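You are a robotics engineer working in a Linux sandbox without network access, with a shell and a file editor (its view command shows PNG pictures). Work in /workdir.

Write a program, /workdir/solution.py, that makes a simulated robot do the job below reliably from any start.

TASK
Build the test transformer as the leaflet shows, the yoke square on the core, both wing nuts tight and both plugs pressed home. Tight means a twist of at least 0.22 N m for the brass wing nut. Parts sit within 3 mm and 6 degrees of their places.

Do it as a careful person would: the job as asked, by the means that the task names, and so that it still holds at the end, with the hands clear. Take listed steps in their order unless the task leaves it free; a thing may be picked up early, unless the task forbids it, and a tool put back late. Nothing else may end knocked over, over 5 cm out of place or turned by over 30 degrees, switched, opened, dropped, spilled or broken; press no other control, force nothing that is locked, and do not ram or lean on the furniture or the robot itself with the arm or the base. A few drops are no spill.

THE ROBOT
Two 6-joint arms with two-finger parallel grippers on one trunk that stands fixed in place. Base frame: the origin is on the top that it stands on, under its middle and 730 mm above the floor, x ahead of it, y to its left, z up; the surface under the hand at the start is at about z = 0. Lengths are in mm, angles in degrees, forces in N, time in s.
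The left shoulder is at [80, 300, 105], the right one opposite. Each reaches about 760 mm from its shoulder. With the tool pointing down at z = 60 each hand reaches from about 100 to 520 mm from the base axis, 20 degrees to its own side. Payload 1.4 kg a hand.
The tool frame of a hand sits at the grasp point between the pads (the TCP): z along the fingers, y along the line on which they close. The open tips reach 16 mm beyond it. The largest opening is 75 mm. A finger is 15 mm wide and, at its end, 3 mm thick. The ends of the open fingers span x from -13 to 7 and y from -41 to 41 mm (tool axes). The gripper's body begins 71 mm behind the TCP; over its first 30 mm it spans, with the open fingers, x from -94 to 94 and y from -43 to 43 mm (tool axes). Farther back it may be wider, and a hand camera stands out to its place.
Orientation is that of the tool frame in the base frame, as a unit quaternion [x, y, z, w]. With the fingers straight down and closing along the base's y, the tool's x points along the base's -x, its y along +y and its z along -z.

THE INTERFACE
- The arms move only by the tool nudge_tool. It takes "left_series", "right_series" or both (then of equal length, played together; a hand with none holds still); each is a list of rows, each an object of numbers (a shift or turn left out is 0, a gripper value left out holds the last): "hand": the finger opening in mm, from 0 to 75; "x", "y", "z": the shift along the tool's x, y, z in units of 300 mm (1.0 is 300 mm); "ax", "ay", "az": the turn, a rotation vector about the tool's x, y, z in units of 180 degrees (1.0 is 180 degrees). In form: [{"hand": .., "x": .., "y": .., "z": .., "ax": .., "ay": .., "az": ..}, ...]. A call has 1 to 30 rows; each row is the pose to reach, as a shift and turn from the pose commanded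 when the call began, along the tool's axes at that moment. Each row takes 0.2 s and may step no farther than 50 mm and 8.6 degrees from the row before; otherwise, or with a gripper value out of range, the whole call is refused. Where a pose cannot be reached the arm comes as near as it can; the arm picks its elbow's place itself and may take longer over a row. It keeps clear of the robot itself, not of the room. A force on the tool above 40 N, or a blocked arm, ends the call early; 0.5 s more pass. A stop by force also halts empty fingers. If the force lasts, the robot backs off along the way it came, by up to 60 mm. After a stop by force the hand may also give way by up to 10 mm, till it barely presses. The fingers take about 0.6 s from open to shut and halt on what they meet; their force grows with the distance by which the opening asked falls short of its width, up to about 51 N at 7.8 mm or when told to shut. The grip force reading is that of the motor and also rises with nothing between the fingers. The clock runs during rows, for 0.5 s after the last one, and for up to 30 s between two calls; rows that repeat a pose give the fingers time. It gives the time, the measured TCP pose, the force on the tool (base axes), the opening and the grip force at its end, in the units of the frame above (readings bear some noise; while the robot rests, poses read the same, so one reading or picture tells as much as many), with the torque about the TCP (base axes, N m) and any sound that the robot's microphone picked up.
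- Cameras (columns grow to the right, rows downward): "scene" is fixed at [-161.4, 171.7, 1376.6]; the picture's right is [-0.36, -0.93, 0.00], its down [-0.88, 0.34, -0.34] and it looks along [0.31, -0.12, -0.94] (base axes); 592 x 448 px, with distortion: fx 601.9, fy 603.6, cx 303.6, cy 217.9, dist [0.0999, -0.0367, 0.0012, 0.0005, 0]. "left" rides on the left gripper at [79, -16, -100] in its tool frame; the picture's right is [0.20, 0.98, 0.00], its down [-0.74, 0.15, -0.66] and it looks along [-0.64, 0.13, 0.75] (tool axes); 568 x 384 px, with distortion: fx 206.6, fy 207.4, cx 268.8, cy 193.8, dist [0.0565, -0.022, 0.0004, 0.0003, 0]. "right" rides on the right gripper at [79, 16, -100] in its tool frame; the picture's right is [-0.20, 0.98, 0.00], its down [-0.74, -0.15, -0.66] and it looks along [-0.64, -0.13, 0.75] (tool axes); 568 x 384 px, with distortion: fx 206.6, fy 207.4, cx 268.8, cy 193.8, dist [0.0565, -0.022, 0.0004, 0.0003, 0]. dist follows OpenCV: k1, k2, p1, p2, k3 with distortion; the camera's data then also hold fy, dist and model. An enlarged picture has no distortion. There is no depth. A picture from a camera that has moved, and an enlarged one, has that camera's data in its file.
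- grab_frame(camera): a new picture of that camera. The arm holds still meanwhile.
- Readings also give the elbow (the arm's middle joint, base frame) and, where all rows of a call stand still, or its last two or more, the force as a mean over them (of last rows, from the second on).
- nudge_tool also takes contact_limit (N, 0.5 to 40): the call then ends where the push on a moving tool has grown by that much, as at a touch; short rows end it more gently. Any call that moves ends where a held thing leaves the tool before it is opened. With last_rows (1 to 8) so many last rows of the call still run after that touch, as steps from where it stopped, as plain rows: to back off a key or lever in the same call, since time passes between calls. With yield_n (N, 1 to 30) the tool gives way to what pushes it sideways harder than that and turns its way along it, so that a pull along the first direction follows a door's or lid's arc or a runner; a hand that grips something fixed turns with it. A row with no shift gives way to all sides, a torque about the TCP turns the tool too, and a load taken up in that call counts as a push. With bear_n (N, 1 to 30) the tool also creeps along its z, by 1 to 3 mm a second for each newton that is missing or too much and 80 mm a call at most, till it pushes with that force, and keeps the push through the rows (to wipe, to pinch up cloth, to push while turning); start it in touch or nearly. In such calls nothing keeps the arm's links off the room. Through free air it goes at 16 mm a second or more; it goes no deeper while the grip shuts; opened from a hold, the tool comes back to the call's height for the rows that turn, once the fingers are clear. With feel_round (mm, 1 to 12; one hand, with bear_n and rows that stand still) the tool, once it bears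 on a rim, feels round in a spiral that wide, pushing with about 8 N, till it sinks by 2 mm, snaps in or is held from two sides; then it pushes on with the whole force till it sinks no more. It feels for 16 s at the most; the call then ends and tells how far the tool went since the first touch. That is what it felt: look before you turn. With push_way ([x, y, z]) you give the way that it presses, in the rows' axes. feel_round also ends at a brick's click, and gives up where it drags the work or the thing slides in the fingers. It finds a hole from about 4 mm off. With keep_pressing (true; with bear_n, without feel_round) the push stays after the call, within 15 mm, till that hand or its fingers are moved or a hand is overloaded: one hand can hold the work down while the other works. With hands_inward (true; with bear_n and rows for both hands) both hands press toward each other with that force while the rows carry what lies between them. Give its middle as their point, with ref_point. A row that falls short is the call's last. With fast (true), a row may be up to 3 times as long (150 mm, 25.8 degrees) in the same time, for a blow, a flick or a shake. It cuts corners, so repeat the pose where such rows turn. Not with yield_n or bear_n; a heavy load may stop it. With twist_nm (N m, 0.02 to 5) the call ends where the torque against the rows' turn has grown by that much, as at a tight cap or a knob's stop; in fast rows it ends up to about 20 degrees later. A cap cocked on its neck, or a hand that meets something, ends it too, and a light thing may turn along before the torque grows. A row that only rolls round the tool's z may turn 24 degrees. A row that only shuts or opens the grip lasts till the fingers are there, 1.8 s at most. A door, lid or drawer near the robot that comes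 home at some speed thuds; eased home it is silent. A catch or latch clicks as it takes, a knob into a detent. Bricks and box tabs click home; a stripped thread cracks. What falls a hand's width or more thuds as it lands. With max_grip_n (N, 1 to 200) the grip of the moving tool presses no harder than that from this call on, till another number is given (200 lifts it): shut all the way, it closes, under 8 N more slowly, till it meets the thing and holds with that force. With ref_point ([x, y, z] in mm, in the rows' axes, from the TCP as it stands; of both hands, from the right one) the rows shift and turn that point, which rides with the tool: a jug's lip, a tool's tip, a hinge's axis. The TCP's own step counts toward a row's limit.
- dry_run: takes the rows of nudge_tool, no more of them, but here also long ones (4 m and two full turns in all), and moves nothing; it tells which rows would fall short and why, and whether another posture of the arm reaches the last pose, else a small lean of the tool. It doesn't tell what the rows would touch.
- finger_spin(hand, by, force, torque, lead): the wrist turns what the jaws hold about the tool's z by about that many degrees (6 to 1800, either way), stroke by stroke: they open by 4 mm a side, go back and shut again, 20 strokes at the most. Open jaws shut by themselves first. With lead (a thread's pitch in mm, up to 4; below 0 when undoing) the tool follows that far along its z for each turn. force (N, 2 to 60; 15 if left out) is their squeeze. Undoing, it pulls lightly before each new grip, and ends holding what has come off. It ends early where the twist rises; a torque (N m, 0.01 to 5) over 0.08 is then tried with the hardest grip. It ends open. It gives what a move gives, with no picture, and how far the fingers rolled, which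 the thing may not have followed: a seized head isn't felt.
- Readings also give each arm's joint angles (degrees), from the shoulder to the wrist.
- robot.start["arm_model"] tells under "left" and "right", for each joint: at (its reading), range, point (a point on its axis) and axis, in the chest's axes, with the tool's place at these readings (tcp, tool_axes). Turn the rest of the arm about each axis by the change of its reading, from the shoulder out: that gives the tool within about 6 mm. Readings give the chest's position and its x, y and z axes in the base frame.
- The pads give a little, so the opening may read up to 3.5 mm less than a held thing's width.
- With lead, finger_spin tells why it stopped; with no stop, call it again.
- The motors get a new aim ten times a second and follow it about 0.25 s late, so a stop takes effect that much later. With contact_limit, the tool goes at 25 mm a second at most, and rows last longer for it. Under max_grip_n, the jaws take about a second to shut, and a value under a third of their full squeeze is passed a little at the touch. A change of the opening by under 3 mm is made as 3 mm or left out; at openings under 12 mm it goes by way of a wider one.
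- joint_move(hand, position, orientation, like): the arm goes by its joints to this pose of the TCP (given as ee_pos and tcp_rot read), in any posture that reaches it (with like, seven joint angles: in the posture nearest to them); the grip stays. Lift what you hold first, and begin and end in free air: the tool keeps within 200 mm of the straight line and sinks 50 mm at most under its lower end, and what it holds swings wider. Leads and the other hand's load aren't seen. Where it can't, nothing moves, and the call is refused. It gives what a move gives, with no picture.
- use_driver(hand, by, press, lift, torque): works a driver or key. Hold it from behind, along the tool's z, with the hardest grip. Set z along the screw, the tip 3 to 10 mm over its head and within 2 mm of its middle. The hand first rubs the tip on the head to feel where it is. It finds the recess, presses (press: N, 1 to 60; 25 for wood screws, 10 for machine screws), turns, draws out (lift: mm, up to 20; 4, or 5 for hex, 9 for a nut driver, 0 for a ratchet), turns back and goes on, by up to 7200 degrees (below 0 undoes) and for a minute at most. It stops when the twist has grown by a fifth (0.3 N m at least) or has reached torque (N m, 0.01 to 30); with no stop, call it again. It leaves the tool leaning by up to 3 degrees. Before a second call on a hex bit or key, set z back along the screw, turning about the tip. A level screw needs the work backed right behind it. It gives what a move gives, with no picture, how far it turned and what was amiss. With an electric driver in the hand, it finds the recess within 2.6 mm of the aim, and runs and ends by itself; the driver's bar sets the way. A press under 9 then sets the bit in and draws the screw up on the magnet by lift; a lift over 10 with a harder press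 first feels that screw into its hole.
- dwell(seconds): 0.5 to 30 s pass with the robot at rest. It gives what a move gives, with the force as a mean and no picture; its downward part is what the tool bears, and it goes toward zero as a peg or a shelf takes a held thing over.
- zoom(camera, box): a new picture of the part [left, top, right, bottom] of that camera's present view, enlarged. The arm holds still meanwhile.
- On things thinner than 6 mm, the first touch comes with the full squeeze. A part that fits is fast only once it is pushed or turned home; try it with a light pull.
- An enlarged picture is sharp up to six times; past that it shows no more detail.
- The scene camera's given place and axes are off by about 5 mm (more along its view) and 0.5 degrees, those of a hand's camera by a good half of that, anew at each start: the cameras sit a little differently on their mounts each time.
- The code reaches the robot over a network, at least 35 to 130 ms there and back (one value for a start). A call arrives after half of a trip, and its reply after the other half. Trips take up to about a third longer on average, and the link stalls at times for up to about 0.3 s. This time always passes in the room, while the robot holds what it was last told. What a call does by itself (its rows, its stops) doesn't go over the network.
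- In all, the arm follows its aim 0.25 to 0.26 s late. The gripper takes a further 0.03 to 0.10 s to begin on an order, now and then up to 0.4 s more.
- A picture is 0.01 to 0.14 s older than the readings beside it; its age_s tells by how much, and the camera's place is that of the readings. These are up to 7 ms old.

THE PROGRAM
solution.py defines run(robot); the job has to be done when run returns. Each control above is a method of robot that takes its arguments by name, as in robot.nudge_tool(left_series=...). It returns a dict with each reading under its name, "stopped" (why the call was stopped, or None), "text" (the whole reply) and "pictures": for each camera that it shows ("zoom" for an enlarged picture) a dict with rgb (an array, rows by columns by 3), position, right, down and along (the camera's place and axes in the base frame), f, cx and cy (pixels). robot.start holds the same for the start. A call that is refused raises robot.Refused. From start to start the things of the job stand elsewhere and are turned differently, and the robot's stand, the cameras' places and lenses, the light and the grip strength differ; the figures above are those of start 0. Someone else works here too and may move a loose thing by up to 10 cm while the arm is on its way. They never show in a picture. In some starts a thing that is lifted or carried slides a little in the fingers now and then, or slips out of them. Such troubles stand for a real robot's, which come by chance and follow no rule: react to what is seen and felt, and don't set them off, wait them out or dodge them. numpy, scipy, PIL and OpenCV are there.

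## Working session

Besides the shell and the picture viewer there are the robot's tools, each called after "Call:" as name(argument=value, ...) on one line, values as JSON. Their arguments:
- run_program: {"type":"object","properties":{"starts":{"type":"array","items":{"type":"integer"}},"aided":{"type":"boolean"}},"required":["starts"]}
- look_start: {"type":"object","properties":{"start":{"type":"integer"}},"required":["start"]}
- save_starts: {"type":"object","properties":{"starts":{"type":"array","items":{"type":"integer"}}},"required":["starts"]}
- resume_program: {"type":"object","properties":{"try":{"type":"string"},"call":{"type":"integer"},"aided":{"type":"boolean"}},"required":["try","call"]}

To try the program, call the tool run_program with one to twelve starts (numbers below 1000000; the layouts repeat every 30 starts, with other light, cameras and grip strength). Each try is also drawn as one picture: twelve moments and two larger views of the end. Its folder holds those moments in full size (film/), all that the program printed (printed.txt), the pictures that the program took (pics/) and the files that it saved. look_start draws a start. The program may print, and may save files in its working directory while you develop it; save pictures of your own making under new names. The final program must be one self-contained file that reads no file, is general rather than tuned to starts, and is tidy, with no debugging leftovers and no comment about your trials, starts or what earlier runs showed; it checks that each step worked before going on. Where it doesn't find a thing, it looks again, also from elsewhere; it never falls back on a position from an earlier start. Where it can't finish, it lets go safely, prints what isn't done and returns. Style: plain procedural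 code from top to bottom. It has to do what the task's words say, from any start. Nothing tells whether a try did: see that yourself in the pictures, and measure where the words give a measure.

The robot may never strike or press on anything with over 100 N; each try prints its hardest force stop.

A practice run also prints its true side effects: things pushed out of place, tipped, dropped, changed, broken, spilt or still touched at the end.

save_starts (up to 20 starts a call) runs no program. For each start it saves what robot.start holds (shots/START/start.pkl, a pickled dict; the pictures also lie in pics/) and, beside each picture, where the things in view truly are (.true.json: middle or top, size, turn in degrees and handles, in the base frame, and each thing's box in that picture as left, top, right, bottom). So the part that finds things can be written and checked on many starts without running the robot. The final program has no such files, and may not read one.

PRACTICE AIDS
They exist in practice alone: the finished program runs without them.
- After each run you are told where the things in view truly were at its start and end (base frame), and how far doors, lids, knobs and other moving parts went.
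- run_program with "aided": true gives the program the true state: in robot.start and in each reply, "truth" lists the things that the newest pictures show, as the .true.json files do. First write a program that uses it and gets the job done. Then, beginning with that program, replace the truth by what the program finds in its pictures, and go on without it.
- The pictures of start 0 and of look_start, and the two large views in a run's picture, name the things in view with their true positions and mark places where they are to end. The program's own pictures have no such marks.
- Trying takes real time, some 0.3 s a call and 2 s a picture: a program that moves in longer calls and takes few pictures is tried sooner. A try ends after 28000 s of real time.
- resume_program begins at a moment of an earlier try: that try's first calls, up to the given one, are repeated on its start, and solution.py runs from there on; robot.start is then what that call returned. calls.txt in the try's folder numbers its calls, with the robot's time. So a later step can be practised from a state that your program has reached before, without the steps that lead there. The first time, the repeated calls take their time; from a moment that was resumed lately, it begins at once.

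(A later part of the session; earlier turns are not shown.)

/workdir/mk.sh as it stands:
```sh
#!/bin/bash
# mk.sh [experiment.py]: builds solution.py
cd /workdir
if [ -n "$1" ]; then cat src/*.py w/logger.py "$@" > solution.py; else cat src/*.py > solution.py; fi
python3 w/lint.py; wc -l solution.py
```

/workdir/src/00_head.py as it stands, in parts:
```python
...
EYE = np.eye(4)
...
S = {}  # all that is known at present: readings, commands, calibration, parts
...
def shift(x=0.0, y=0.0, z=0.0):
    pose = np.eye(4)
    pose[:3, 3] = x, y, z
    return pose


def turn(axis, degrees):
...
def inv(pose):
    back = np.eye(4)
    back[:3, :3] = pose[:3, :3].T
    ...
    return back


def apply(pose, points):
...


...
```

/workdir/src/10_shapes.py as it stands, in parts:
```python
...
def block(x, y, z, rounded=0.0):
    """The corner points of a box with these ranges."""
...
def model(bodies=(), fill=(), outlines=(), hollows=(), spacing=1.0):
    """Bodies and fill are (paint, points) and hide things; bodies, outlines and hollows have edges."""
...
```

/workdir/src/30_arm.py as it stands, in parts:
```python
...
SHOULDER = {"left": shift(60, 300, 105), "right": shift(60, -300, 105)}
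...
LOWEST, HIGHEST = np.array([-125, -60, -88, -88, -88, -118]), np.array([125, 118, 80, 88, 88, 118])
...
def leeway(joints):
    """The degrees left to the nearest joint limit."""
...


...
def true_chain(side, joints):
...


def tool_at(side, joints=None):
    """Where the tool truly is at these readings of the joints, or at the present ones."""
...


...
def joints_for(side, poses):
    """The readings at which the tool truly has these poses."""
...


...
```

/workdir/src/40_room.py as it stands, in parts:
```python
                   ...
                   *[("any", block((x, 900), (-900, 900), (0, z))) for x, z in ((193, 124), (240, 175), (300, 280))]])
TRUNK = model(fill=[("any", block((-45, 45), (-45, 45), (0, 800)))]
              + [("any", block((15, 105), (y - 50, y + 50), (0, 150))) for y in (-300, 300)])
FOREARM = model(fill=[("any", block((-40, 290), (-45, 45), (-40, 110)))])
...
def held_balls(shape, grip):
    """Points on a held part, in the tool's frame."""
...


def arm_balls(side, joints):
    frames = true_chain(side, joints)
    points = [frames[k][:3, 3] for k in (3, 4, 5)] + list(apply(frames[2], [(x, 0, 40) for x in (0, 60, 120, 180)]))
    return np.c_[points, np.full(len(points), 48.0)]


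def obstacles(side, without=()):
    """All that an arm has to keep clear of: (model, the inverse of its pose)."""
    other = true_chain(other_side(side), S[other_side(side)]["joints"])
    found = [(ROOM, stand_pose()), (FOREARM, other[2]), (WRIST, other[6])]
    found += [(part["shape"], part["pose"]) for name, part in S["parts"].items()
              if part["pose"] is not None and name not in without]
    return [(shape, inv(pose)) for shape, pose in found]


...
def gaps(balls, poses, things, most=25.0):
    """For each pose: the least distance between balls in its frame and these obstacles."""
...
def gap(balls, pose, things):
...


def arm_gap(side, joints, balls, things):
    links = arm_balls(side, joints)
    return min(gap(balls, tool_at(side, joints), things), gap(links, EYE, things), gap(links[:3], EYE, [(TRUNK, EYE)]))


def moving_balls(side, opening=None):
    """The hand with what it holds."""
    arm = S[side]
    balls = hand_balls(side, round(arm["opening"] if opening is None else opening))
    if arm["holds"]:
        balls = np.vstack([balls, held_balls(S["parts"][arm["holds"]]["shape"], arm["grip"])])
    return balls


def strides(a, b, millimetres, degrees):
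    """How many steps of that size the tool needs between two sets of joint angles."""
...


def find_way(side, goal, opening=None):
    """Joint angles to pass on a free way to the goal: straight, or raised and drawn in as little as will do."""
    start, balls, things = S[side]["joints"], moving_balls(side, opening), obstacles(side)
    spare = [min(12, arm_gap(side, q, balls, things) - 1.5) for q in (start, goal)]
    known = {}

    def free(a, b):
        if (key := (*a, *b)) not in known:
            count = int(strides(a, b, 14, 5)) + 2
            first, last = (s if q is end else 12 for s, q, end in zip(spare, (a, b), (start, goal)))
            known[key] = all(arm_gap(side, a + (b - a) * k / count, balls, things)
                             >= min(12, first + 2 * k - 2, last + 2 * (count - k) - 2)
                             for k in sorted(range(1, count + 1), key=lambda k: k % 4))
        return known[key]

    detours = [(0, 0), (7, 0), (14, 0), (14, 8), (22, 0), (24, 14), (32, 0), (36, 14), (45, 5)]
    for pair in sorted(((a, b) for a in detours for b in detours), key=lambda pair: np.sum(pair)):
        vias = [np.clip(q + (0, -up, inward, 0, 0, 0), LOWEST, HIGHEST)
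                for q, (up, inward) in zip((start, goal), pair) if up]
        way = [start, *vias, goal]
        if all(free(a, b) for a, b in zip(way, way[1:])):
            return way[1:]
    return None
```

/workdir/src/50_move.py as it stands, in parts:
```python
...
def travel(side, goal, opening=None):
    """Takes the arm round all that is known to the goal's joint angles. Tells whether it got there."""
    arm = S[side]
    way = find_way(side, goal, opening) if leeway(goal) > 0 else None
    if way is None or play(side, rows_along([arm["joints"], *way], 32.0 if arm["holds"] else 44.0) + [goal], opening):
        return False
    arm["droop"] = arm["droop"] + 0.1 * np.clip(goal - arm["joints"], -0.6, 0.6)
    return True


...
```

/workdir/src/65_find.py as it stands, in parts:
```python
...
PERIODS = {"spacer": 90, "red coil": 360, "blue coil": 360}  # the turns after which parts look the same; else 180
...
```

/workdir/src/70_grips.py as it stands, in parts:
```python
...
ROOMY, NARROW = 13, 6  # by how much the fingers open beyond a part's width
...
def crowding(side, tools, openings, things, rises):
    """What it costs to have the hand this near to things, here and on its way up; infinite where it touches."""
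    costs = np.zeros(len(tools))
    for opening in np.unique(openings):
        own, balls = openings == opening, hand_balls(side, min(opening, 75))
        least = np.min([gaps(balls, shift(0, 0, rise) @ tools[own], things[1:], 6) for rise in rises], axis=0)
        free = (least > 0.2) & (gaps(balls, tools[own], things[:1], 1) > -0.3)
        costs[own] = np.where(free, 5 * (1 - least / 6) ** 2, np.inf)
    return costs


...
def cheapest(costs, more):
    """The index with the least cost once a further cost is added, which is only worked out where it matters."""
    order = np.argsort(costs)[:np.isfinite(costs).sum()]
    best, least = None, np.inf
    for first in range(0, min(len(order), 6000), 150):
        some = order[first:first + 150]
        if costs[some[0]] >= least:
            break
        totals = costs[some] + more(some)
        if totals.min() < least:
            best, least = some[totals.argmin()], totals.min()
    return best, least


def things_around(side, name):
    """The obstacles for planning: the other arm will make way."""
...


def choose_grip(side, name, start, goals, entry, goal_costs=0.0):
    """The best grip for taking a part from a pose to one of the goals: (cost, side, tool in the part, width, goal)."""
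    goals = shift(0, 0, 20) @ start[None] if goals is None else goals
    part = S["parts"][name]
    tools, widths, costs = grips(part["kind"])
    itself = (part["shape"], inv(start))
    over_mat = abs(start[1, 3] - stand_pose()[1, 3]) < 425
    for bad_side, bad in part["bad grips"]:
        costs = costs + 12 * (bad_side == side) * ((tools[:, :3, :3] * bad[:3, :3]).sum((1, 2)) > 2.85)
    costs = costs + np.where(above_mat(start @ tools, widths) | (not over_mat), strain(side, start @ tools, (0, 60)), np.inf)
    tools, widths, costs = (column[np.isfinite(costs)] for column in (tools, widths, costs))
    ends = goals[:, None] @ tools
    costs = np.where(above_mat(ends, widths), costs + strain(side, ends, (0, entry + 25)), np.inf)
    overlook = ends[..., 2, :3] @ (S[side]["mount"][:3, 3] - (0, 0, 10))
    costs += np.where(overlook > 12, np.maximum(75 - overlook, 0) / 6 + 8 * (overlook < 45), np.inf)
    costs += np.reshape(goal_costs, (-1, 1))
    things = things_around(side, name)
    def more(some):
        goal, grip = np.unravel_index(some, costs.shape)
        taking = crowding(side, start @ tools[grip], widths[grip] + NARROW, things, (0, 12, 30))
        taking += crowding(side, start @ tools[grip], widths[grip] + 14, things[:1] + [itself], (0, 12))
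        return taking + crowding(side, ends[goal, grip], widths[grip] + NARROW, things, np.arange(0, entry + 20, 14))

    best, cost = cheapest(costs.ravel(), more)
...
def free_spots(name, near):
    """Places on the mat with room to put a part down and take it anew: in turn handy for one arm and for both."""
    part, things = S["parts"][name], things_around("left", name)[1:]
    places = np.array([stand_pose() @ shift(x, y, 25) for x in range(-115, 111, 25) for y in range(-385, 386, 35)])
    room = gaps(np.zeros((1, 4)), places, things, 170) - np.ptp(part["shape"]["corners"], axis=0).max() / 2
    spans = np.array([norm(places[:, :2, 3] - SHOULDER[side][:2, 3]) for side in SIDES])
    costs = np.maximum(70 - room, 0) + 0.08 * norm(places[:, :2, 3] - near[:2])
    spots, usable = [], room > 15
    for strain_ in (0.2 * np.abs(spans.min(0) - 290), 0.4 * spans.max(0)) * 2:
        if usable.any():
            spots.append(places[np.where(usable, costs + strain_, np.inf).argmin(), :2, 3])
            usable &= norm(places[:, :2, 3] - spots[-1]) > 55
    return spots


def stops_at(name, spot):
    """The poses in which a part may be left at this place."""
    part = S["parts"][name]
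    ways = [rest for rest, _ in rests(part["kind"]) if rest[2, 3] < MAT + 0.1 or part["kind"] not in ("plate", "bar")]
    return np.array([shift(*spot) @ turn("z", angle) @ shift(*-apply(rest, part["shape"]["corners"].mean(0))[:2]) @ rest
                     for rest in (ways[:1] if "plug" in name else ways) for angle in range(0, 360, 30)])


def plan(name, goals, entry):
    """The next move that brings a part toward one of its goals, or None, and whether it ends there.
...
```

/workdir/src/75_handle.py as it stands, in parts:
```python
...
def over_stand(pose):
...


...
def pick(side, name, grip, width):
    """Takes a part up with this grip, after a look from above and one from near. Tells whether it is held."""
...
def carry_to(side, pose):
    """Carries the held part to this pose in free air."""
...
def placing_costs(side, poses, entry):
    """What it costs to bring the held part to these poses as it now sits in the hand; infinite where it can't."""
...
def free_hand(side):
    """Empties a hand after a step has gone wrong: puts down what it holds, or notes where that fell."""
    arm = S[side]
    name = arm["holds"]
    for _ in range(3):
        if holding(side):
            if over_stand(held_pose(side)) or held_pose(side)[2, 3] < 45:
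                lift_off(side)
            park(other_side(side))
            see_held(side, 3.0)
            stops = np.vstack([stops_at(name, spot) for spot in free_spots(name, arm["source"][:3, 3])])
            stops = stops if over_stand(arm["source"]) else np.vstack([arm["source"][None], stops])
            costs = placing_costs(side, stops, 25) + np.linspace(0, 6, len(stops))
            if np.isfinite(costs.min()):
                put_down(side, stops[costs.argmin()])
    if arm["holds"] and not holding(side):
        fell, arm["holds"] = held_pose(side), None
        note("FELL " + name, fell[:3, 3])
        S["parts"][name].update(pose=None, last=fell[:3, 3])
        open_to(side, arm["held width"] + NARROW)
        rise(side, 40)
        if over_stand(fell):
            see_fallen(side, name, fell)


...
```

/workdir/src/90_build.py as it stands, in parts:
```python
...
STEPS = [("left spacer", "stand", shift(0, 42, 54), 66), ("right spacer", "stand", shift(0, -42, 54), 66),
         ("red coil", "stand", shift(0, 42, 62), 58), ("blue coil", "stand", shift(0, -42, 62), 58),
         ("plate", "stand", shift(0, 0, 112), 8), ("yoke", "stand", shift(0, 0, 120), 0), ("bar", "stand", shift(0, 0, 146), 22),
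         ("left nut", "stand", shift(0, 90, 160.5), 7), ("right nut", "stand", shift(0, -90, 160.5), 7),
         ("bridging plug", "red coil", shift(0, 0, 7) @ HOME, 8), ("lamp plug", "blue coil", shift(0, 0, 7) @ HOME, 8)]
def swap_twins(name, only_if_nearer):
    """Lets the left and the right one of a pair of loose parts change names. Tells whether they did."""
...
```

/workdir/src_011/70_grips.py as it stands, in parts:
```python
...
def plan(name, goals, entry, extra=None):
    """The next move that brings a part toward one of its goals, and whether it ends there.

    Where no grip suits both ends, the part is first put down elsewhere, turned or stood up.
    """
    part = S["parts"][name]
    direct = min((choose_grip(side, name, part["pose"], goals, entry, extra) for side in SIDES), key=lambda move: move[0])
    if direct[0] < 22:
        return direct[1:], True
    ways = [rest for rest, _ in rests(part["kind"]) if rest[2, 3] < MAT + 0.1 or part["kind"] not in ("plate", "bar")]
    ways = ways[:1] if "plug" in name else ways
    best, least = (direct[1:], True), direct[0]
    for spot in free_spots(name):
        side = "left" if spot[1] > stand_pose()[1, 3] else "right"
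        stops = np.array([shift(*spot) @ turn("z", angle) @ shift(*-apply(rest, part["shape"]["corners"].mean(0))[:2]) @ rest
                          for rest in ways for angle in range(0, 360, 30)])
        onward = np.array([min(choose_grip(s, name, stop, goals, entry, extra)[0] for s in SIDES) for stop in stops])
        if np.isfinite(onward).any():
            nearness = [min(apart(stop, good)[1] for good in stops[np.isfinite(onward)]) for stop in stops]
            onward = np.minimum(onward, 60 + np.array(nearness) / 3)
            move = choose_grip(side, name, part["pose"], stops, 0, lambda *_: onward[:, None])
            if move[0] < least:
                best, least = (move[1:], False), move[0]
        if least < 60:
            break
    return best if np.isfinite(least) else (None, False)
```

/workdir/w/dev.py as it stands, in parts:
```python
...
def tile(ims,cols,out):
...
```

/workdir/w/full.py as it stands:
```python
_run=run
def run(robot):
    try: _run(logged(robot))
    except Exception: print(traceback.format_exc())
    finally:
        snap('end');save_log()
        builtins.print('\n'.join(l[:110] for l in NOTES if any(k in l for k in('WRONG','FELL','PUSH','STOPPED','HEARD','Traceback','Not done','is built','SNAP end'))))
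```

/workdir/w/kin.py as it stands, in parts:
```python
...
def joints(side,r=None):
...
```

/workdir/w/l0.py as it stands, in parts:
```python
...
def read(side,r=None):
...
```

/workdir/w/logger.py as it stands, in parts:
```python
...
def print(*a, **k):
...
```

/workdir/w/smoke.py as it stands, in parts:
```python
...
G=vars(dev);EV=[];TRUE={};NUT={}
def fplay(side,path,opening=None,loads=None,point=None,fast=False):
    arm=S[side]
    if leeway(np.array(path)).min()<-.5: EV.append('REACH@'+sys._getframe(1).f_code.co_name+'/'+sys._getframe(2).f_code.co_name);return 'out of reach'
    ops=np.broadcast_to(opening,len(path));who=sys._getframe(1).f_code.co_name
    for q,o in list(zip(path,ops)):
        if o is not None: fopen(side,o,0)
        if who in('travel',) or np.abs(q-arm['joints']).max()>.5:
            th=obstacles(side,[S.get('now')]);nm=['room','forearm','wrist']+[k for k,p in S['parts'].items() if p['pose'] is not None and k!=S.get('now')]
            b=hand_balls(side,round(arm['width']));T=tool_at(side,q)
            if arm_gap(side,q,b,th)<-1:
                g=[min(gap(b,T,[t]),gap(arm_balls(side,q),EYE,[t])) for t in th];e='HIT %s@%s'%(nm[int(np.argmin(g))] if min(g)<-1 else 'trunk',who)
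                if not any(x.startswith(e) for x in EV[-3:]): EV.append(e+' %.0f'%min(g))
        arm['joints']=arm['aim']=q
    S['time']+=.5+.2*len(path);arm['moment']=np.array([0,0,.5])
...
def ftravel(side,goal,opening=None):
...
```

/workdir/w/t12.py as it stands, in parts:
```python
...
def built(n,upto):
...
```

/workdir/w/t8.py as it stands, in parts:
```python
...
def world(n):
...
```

```bash
cd /workdir; python3 - <<'E'
def sub(p,a,b):
    s=open(p).read(); assert s.count(a)==1,(p,a,s.count(a)); open(p,'w').write(s.replace(a,b))
p='src/40_room.py'
s=open(p).read()
a=s.index('def find_way')
s=s[:a]+'''def find_way(side, goal, opening, margin):
    """Joint angles to pass on a free way to the goal: straight, or raised and drawn in as little as will do."""
    start, balls, things = S[side]["joints"], moving_balls(side, opening), obstacles(side)
    spare = [min(margin, arm_gap(side, q, balls, things) - 1.5) for q in (start, goal)]
    known = {}

    def free(a, b):
        if (key := (*a, *b)) not in known:
            count = int(strides(a, b, 14, 5)) + 2
            first, last = (s if q is end else margin for s, q, end in zip(spare, (a, b), (start, goal)))
            known[key] = all(arm_gap(side, a + (b - a) * k / count, balls, things)
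                             >= min(margin, first + 2 * k - 2, last + 2 * (count - k) - 2)
                             for k in sorted(range(1, count + 1), key=lambda k: k % 4))
        return known[key]

    detours = [(0, 0), (4, 0), (8, 0), (14, 0), (14, 8), (22, 0), (24, 14), (32, 0), (36, 14), (45, 5)]
    for pair in sorted(((a, b) for a in detours for b in detours), key=lambda pair: np.sum(pair)):
        vias = [np.clip(q + (0, -up, inward, 0, 0, 0), LOWEST, HIGHEST)
                for q, (up, inward) in zip((start, goal), pair) if up]
        way = [start, *vias, goal]
        if all(free(a, b) for a, b in zip(way, way[1:])):
            return way[1:]
    return None


'''
open(p,'w').write(s)
sub('src/50_move.py',"way = find_way(side, goal, opening) if leeway(goal) > 0 else None","way = (find_way(side, goal, opening, 12) or find_way(side, goal, opening, 6)) if leeway(goal) > 0 else None")
p='src/70_grips.py'
sub(p,'''        return taking + crowding(side, ends[goal, grip], widths[grip] + NARROW, things, np.arange(0, entry + 20, 14))
''','''        leaving = crowding(side, ends[goal, grip], widths[grip] + NARROW, things, np.arange(0, entry + 20, 14))
        return taking + np.maximum(leaving, crowding(side, ends[goal, grip], widths[grip], things, (0,)))
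''')
sub(p,'''    room = gaps(np.zeros((1, 4)), places, things, 170) - np.ptp(part["shape"]["corners"], axis=0).max() / 2
''','''    room = gaps(np.zeros((1, 4)), places, things, 170) - min(np.ptp(part["shape"]["corners"], axis=0).max() / 2, 45)
''')
sub(p,'''    """The poses in which a part may be left at this place."""
    part = S["parts"][name]
''','''    """The poses in which a part may be left at this place, clear of other things."""
    part = S["parts"][name]
''')
sub(p,'''    return np.array([shift(*spot) @ turn("z", angle) @ shift(*-apply(rest, part["shape"]["corners"].mean(0))[:2]) @ rest
                     for rest in (ways[:1] if "plug" in name else ways) for angle in range(0, 360, 30)])
''','''    stops = np.array([shift(*spot) @ turn("z", angle) @ shift(*-apply(rest, part["shape"]["corners"].mean(0))[:2]) @ rest
                      for rest in (ways[:1] if "plug" in name else ways) for angle in range(0, 360, 30)])
    return stops[gaps(held_balls(part["shape"], EYE), stops, things_around("left", name)[1:]) > 8]
''')
p='src/75_handle.py'
sub(p,'''            stops = np.vstack([stops_at(name, spot) for spot in free_spots(name, arm["source"][:3, 3])])
            stops = stops if over_stand(arm["source"]) else np.vstack([arm["source"][None], stops])
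            costs = placing_costs(side, stops, 25) + np.linspace(0, 6, len(stops))
            if np.isfinite(costs.min()):
''','''            stops = [stop for spot in free_spots(name, arm["source"][:3, 3]) for stop in stops_at(name, spot)]
            stops = np.array([arm["source"]] * (not over_stand(arm["source"])) + stops).reshape(-1, 4, 4)
            costs = placing_costs(side, stops, 25) + np.linspace(0, 6, len(stops))
            if np.isfinite(costs).any():
''')
sub('src/70_grips.py',"    order = np.argsort(costs)[:np.isfinite(costs).sum()]","    order = np.argsort(costs)[:np.isfinite(costs).sum()]")
E
./mk.sh w/full.py; cd w; (V=-v timeout 560 python3 smoke.py 0 4 21 > p1.txt 2>&1 &); V=-v timeout 560 python3 smoke.py 2 3 16 29 > p2.txt 2>&1; sleep 15; cat p1.txt p2.txt
```

```text
unused: []
twice: ['run']
2141 solution.py
0 59s sim 450  |left spacer: l 20>20 |right spacer: r 20>20 |red coil: l 35>35 |blue coil: r~ 0>0, r 35>35 |plate: l 20>20 |yoke: l 20>20, HIT wrist@glide -3 |bar: l 30>30 |left nut: r~ 0>0, l 45>45 |right nut: r 20>20 |bridging plug: r~ 0>0, r 45>45 |lamp plug: r~ 10>10, l 45>45
4 137s sim 562  |left spacer: l 20>20 |right spacer: r 20>20 |red coil: l 35>35 |blue coil: r~ 10>10, r~ 0>0, r 35>35 |plate: l 20>20 |yoke: l 20>20, HIT wrist@glide -3 |bar: l 30>30 |left nut: r~ 0>0, l 45>45 |right nut: r~ 0>0, r 45>45 |bridging plug: r 45>45 |lamp plug: PUSH lamp plug, l 35>55, HIT right nut@glide -2, NOWAY@carry_to, WENT WRONG lamp plug, HIT right nut@bear_down -3, l 35>55, HIT right nut@glide -2, NOWAY@carry_to, WENT WRONG lamp plug, HIT right nut@bear_down -3, l 35>55 FAILED
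2 44s sim 431  |left spacer: l 15>15 |right spacer: r 20>20 |red coil: l 35>35 |blue coil: r 35>35 |plate: l 15>15 |yoke: l 20>20, HIT wrist@glide -4 |bar: l 25>25 |left nut: r~ 0>0, l 45>45 |right nut: r~ 10>10, r 35>55 |bridging plug: r 45>45 |lamp plug: r~ 0>0, r 50>40
3 31s sim 418  |left spacer: l 15>15 |right spacer: r 10>10 |red coil: l 35>35 |blue coil: r 40>40 |plate: l 20>20 |yoke: l 20>20, HIT wrist@glide -3 |bar: l 25>25 |left nut: r 25>25 |right nut: r 20>20 |bridging plug: r 35>55, NOWAY@carry_to, WENT WRONG bridging plug, r 35>55, NOWAY@carry_to, WENT WRONG bridging plug, r~ 0>0, l 50>40 |lamp plug: r~ 0>0, r 45>45
16 99s sim 469  |left spacer: l 15>15 |right spacer: r 20>20 |red coil: l~ 5>5, l 35>35 |blue coil: r~ 25>25, r~ 0>0, r 35>35 |plate: l 15>15 |yoke: l 20>20, HIT wrist@thread_on -2, HIT wrist@bear_down -2, HIT wrist@glide -5 |bar: l 25>25, HIT wrist@thread_on -6, HIT wrist@glide -7 |left nut: l 45>45 |right nut: r~ 5>5, r 45>45 |bridging plug: r 50>40 |lamp plug: PUSH lamp plug, HIT right nut@glide -3, l 45>45, HIT bar@glide -1
29 42s sim 446  |left spacer: l 20>20 |right spacer: r 20>20 |red coil: l 35>35 |blue coil: r 35>35 |plate: l 20>20 |yoke: l 20>20, HIT wrist@glide -3 |bar: l 30>30 |left nut: r~ 0>0, r 40>50 |right nut: PUSH right nut, HIT holder@glide -5, r 45>45 |bridging plug: r 40>50 |lamp plug: r~ 0>0, l 50>40
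```

```bash
cd /workdir/w; cat > t17.py <<'E'
import sys;sys.argv=sys.argv[:1]
from t12 import built
from smoke import *
def go(n,upto,k):
    built(n,upto);S['headroom']=95;S['error doubt']=np.eye(39);name,base,seat,entry=STEPS[k];S['now']=name;P=S['parts']
    goals=np.array([P[base]['pose']@seat@turn('z',a) for a in range(0,360,PERIODS.get(name,180))])
    (side,g,w,goal),final=plan(name,goals,entry);print(side,final,pick(side,name,g,w),EV);return side,g,w,goal,entry
EV.clear();side,g,w,goal,entry=go(3,9,9)
q=joints_for(side,shift(0,0,entry+12)@goal@inv(S[side]['grip']));print(S[side]['joints'],q,leeway(q))
b,th=moving_balls(side),obstacles(side);print([arm_gap(side,x,b,th) for x in(S[side]['joints'],q)])
for up in(0,7,14,22,32):
    a=S[side]['joints']+(0,-up,0,0,0,0);c=q+(0,-up,0,0,0,0);print(up,np.round([arm_gap(side,x,b,th) for x in np.linspace(S[side]['joints'],a,4)]),np.round([arm_gap(side,x,b,th) for x in np.linspace(a,c,12)]),np.round([arm_gap(side,x,b,th) for x in np.linspace(c,q,6)]))
print(arm_balls(side,q).round(0),gap(arm_balls(side,q)[:3],EYE,[(TRUNK,EYE)]))
E
python3 t17.py
```

```text
right True True []
[-16.53 -49.39  57.93  56.15  25.03 -41.83] [ 84.61   5.12  26.64  50.6  -54.64 -99.33] 18.667089012660398
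[np.float64(25.0), np.float64(-6.3971657069144925)]
0 [25. 25. 25. 25.] [ 25.  25.  25.  25.  25.   6.  -3.  -6.  -5. -11. -12.  -6.] [-6. -6. -6. -6. -6. -6.]
7 [25. 25. 25. 25.] [25. 25. 25. 25. 25. 22. 16.  4. -5. -4. -4. -9.] [-9. -8. -8. -7. -7. -6.]
14 [25. 25. 25. 25.] [25. 25. 25. 25. 25. 25. 25. 15.  0.  0. 23. -9.] [-9. -8. -9. -8. -7. -6.]
22 [25. 25. 25. 25.] [25. 25. 25. 25. 25. 25. 25. 25.  9. 23. 25. -4.] [-4. -9. -9. -9. -8. -6.]
32 [25. 25. 25. 25.] [25. 25. 25. 25. 25. 25. 25. 25. 25. 25. 25. 23.] [23.  4. -8. -8. -8. -6.]
[[  87.  -18.  290.   48.]
 [  88.   -8.  217.   48.]
 [ 116.   -8.  196.   48.]
 [  66. -236.  402.   48.]
 [  71. -185.  370.   48.]
 [  76. -134.  339.   48.]
 [  80.  -83.  307.   48.]] -6.3971657069144925
```

```bash
cd /workdir; python3 - <<'E'
def sub(p,a,b):
    s=open(p).read(); assert s.count(a)==1,(p,a,s.count(a)); open(p,'w').write(s.replace(a,b))
p='src/40_room.py'
s=open(p).read()
a=s.index('def arm_balls');b=s.index('def obstacles')
s=s[:a]+s[b:]
a=s.index('def arm_gap');b=s.index('def moving_balls')
s=s[:a]+'''def link_gaps(side, joints, things):
    """For each set of joint angles: the least distance of the forearm and the wrist from the obstacles and the trunk."""
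    yaw, upper, elbow, wrist, aside, _ = np.radians(joints).T[..., None]
    fore, hand = upper + elbow, upper + elbow + wrist
    along, over = np.array([0, 60, 120, 180, 245, 245, 245]), np.array([40, 40, 40, 40, 60, 60, 60])
    beyond = np.array([0, 0, 0, 0, 0, 74, 74]) + np.cos(aside) * (0, 0, 0, 0, 0, 0, 35)
    across = np.sin(aside) * (0, 0, 0, 0, 0, 0, 35)
    out = 20 + 264 * np.sin(upper) + along * np.cos(fore) + over * np.sin(fore) + beyond * np.cos(hand)
    up = 264 * np.cos(upper) - along * np.sin(fore) + over * np.cos(fore) - beyond * np.sin(hand)
    points = np.stack([out * np.cos(yaw) - across * np.sin(yaw), out * np.sin(yaw) + across * np.cos(yaw), up], -1)
    poses = np.tile(EYE, (7 * len(joints), 1, 1))
    poses[:, :3, 3] = apply(SHOULDER[side], points).reshape(-1, 3)
    return gaps(np.array([(0, 0, 0, 46.0)]), poses, things + [(TRUNK, EYE)]).reshape(-1, 7).min(1)


def arm_gap(side, joints, balls, things):
    return min(gap(balls, tool_at(side, joints), things), link_gaps(side, joints[None], things)[0])


'''+s[b:]
s=s.replace('''TRUNK = model(fill=[("any", block((-45, 45), (-45, 45), (0, 800)))]
              + [("any", block((15, 105), (y - 50, y + 50), (0, 150))) for y in (-300, 300)])''','''TRUNK = model(fill=[("any", block((-40, 40), (-40, 40), (0, 800)))]
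              + [("any", block((15, 105), (y - 50, y + 50), (0, 150))) for y in (-300, 300)])''')
open(p,'w').write(s)
p='src/70_grips.py'
sub(p,'''    """What it costs to have the hand this near to things, here and on its way up; infinite where it touches."""
    costs = np.zeros(len(tools))
''','''    """What it costs to have the arm this near to things, here and on its way up; infinite where it touches."""
    links = np.min([link_gaps(side, np.nan_to_num(joints_for(side, shift(0, 0, rise) @ tools)), things)
                    for rise in (rises[0], rises[-1])], axis=0)
    costs = np.where(links > 2, np.maximum(12 - links, 0) / 2, np.inf)
''')
sub(p,"        costs[own] = np.where(free,","        costs[own] += np.where(free,")
E
sed -i 's/gap(arm_balls(side,q),EYE,\[t\])/link_gaps(side,q[None],[t])[0]/' w/smoke.py
./mk.sh w/full.py; cd w; python3 - <<'E'
from t8 import *
world(0);q=np.array([40,10,20,50,30,10.]);F=true_chain('left',q);print([F[k][:3,3] for k in(3,4,5)])
M=model(fill=[('any',block((-1,1),(-1,1),(-1,1)))])
for k in(3,4,5): print(link_gaps('left',q[None],[(M,inv(shift(*F[k][:3,3])))]))
E
(timeout 500 python3 smoke.py 4 21 1 5 6 > p1.txt 2>&1 &); timeout 500 python3 smoke.py 3 7 8 9 10 11 > p2.txt 2>&1; sleep 25; cat p1.txt p2.txt | sed 's/, HIT wrist@[a-z_]* -[0-9]//g'
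```

```text
unused: []
twice: ['run']
2151 solution.py
[array([295.96, 497.99, 294.45]), array([305.8 , 506.25, 221.57]), array([298.52, 523.18, 191.47])]
[-47.]
[-47.]
[-46.74]
4 81s sim 483  |blue coil: r~ 10>10, r~ 0>0, r 35>35 |yoke: l 20>20 |lamp plug: PUSH lamp plug, PUSH lamp plug, r~ 20>20, HIT right nut@travel -2, HIT right nut@glide -4, HIT bar@glide -2, l 50>40
21 47s sim 449  |left spacer: l 20>20, HIT red coil@glide -1 |yoke: l 25>25 |left nut: PUSH left nut, HIT holder@glide -6, r~ 0>0, r 45>45 |right nut: PUSH right nut, HIT holder@glide -2, r 45>45 |bridging plug: PUSH bridging plug, r 45>45
1 60s sim 430  |yoke: l 20>20
5 24s sim 405  |yoke: l 25>25
6 51s sim 427  |yoke: l 25>25 |bar: l 30>30
3 30s sim 407  |yoke: l 20>20 |bridging plug: r 40>50, NOWAY@carry_to, WENT WRONG bridging plug, r~ 0>0, l 45>45
7 67s sim 445  |yoke: l 15>15
8 67s sim 458  |yoke: l 20>20
9 29s sim 430  |yoke: l 20>20
10 157s sim 431  |yoke: l 15>15 |bar: l 25>25 |left nut: l 35>55, NOWAY@pick, WENT WRONG left nut, l 35>55, NOWAY@pick, WENT WRONG left nut, l 35>55, NOWAY@pick, WENT WRONG left nut, l 35>55, NOWAY@pick, WENT WRONG left nut
11 33s sim 408  |yoke: l 25>25 |bar: l 30>30 |lamp plug: PUSH lamp plug, r~ 0>0, r 40>50
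```

```bash
cd /workdir/w; cat > t17.py <<'E'
import sys;sys.argv=sys.argv[:1]
from t12 import built
from smoke import *
def tr(side,q,o=None):
    r=ftravel(side,q,o)
    if r: return r
    print(S[side]['joints'],q,leeway(q))
    b,th=moving_balls(side,o),obstacles(side);nm=['room','forearm','wrist']+[k for k,p in S['parts'].items() if p['pose'] is not None]
    def g(x):
        h=[gap(b,tool_at(side,x),[t]) for t in th];l=link_gaps(side,x[None],th)[0]
        return '%.0f%s'%(min(h),nm[np.argmin(h)][:5]*int(min(h)<12)) if min(h)<=l else 'L%.0f'%l
    for up in(0,7,14,22,32):
        a=S[side]['joints']+(0,-up,0,0,0,0);c=q+(0,-up,0,0,0,0);print(up,*[g(x) for x in np.linspace(S[side]['joints'],a,3)],'|',*[g(x) for x in np.linspace(a,c,12)],'|',*[g(x) for x in np.linspace(c,q,6)])
G['travel']=tr
def go(n,upto,k):
    built(n,upto);S['headroom']=95;S['error doubt']=np.eye(39);name,base,seat,entry=STEPS[k];S['now']=name;P=S['parts'];swap_twins(name,True)
    goals=np.array([P[base]['pose']@seat@turn('z',a) for a in range(0,360,30 if 'nut' in name else PERIODS.get(name,180))])
    (side,g,w,goal),final=plan(name,goals,entry);print(side,final,P[name]['pose'][:3,3],pick(side,name,g,w) and carry_to(side,shift(0,0,entry+12)@goal),EV);return side,g,w,goal,entry
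go(3,9,9);go(10,7,7)
E
python3 t17.py
```

```text
[-23.22 -52.74  60.04  56.56  31.43 -46.75] [  83.43    4.31   24.06   53.87  -49.55 -100.16] 17.8402574343841
0 25 25 25 | 25 25 25 25 25 15 4right -3right -6right -9yoke -12yoke L6 | L6 L6 L6 L6 L6 L6
7 25 25 25 | 25 25 25 25 25 25 24 10bar -5right -4yoke -4bar L4 | L4 L4 L5 L5 L6 L6
14 25 25 25 | 25 25 25 25 25 25 25 22 1right -0right 23 L4 | L4 L4 L4 L4 L5 L6
22 25 25 25 | 25 25 25 25 25 25 25 25 11right 23 25 L12 | L12 L5 L4 L4 L5 L6
32 25 25 25 | 25 25 25 25 25 25 25 25 25 25 25 25 | 25 L20 L7 L4 L4 L6
right True [ 224.71 -289.17   16.5 ] None ['NOWAY@tr']
[ 35. -15.  -5.  85.   0.   0.] [-53.82  48.22 -42.74  63.23 -28.46  50.72] 24.765584624759278
0 25 25 25 | 25 25 25 25 25 25 25 25 25 22 0bar 6stand | 6stand 6stand 6stand 6stand 6stand 6stand
7 25 25 25 | 25 25 25 25 25 25 25 25 25 25 25 4bar | 4bar -2bar -4bar -3bar 0bar 6stand
14 25 25 25 | 25 25 25 25 25 25 25 25 25 25 25 25 | 25 20 7stand -2bar -3bar 6stand
22 25 25 25 | 25 25 25 25 25 25 25 25 25 25 25 25 | 25 25 25 9stand -4bar 6stand
32 25 25 25 | 25 25 25 25 25 25 25 25 25 25 25 25 | 25 25 25 25 1bar 6stand
left True [ 324.6  -171.35   17.49] False ['NOWAY@tr', 'NOWAY@tr']
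```

```bash
cd /workdir; python3 - <<'E'
def sub(p,a,b):
    s=open(p).read(); assert s.count(a)==1,(p,a,s.count(a)); open(p,'w').write(s.replace(a,b))
p='src/70_grips.py'
sub(p,"costs = np.where(links > 2, np.maximum(12 - links, 0) / 2, np.inf)","costs = np.where(links > 8, np.maximum(18 - links, 0) / 2, np.inf)")
sub(p,"widths[grip] + NARROW, things, (0, 12, 30))\n","widths[grip] + NARROW, things, (0, 12, 30, 60))\n        taking += np.minimum(crowding(side, start @ tools[grip], widths[grip] + 30, things, (60, 80, 105)), 20)\n")
sub(p,"costs = costs + 12 * (bad_side","costs = costs + 20 * (bad_side")
sub(p,'''    links = np.min([link_gaps(side, np.nan_to_num(joints_for(side, shift(0, 0, rise) @ tools)), things)
                    for rise in (rises[0], rises[-1])], axis=0)
''','''    links = np.min([link_gaps(side, np.nan_to_num(joints_for(side, shift(0, 0, rise) @ tools)), things)
                    for rise in {rises[0], rises[-1]}], axis=0)
''')
E
./mk.sh w/full.py; cd w; python3 t17.py;  (timeout 300 python3 smoke.py 12 13 14 15 > p1.txt 2>&1 &); timeout 300 python3 smoke.py 17 18 19 20 > p2.txt 2>&1; sleep 20; cat p1.txt p2.txt | sed 's/, HIT wrist@[a-z_]* -[0-9]//g;s/|\(yoke\|bar\): l [0-9>]* *//g'
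```

```text
unused: []
twice: ['run']
2152 solution.py
right False [ 224.71 -289.17   16.5 ] True []
[ 35. -15.  -5.  85.   0.   0.] [-55.28  54.53 -55.76  72.79 -24.09  50.75] 15.205716753232352
0 25 25 25 | 25 25 25 25 25 25 25 25 25 25 5bar 4bar | 4bar 4bar 4bar 4bar 4bar 4bar
7 25 25 25 | 25 25 25 25 25 25 25 25 25 25 25 12 | 12 9bar 3bar 1bar 2bar 4bar
14 25 25 25 | 25 25 25 25 25 25 25 25 25 25 25 25 | 25 25 17 9bar 1bar 4bar
22 25 25 25 | 25 25 25 25 25 25 25 25 25 25 25 25 | 25 25 25 19 4bar 4bar
32 25 25 25 | 25 25 25 25 25 25 25 25 25 25 25 25 | 25 25 25 25 11stand 4bar
left True [ 324.6  -171.35   17.49] False ['NOWAY@tr']
12 33s sim 423  
13 67s sim 437  |bridging plug: l 45>45, NOWAY@pick, WENT WRONG bridging plug, r~ 0>0, r 50>40
14 35s sim 394  
15 60s sim 422  |left nut: r~ 0>0, l 45>45
17 80s sim 473  
18 98s sim 504  |bridging plug: PUSH bridging plug, r~ 0>0, r 45>45, HIT right nut@travel -2
19 67s sim 476  |blue coil: r~ 5>5, r~ 50>40, l 60>3061 |left nut: r~ 0>0, r 40>50
20 52s sim 442  
```

```bash
cd /workdir; ls; wc -l src/*.py; cat mk.sh; cat w/full.py; cat w/logger.py
```

```text
mk.sh
pics
runs
shots
solution.py
src
src_009
src_011
start0
w
   106 src/00_head.py
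   123 src/10_shapes.py
    26 src/15_parts.py
   130 src/20_fit.py
   162 src/25_paint.py
   130 src/30_arm.py
   138 src/40_room.py
   111 src/50_move.py
    87 src/60_look.py
   272 src/65_find.py
   188 src/70_grips.py
   344 src/75_handle.py
   198 src/80_nuts.py
   100 src/90_build.py
  2115 total
#!/bin/bash
# mk.sh [experiment.py]: builds solution.py
cd /workdir
if [ -n "$1" ]; then cat src/*.py w/logger.py "$@" > solution.py; else cat src/*.py > solution.py; fi
python3 w/lint.py; wc -l solution.py
_run=run
def run(robot):
    try: _run(logged(robot))
    except Exception: print(traceback.format_exc())
    finally:
        snap('end');save_log()
        builtins.print('\n'.join(l[:110] for l in NOTES if any(k in l for k in('WRONG','FELL','PUSH','STOPPED','HEARD','Traceback','Not done','is built','SNAP end'))))


# ---- development logging
import pickle, time, types, traceback, builtins, io
LOG = []
NOTES = []
def print(*a, **k):
    f = io.StringIO(); builtins.print(*a, file=f, end=''); NOTES.append('%4d ' % len(LOG) + f.getvalue())
def logged(robot):
    out = types.SimpleNamespace(start=robot.start, Refused=robot.Refused)
    def wrap_(name):
        def f(**k):
            t = time.time(); c = time.process_time()
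            r = getattr(robot, name)(**k)
            LOG.append(dict(name=name, args=k, reply={a: b for a, b in r.items() if a != 'pictures'},
                            pics={c: {a: b for a, b in p.items() if a != 'rgb'} for c, p in r.get('pictures', {}).items()},
                            real=time.time() - t, cpu=c, aim={s: S[s].get('aim') for s in SIDES if s in S}))
            if 'heard' in r.get('text', ''): print('HEARD', r['text'][r['text'].index('heard'):][:40].split('\n')[0])
            return r
        return f
    for n in ('nudge_tool', 'zoom', 'grab_frame', 'dwell', 'joint_move', 'dry_run', 'finger_spin'):
        setattr(out, n, wrap_(n))
    return out
def snap(tag):
    st = {k: v for k, v in S.items() if k != 'robot'}
    st['parts'] = {n: {k: v for k, v in p.items() if k != 'shape'} for n, p in S['parts'].items()}
    pickle.dump(st, open('state_%d.pkl' % len(LOG), 'wb')); print('SNAP', tag, 't', S['time'])
def save_log():
    pickle.dump(LOG, open('log.pkl', 'wb')); open('notes.txt', 'w').write('\n'.join(NOTES) + '\n')
np.set_printoptions(precision=2, suppress=True, linewidth=170)
```

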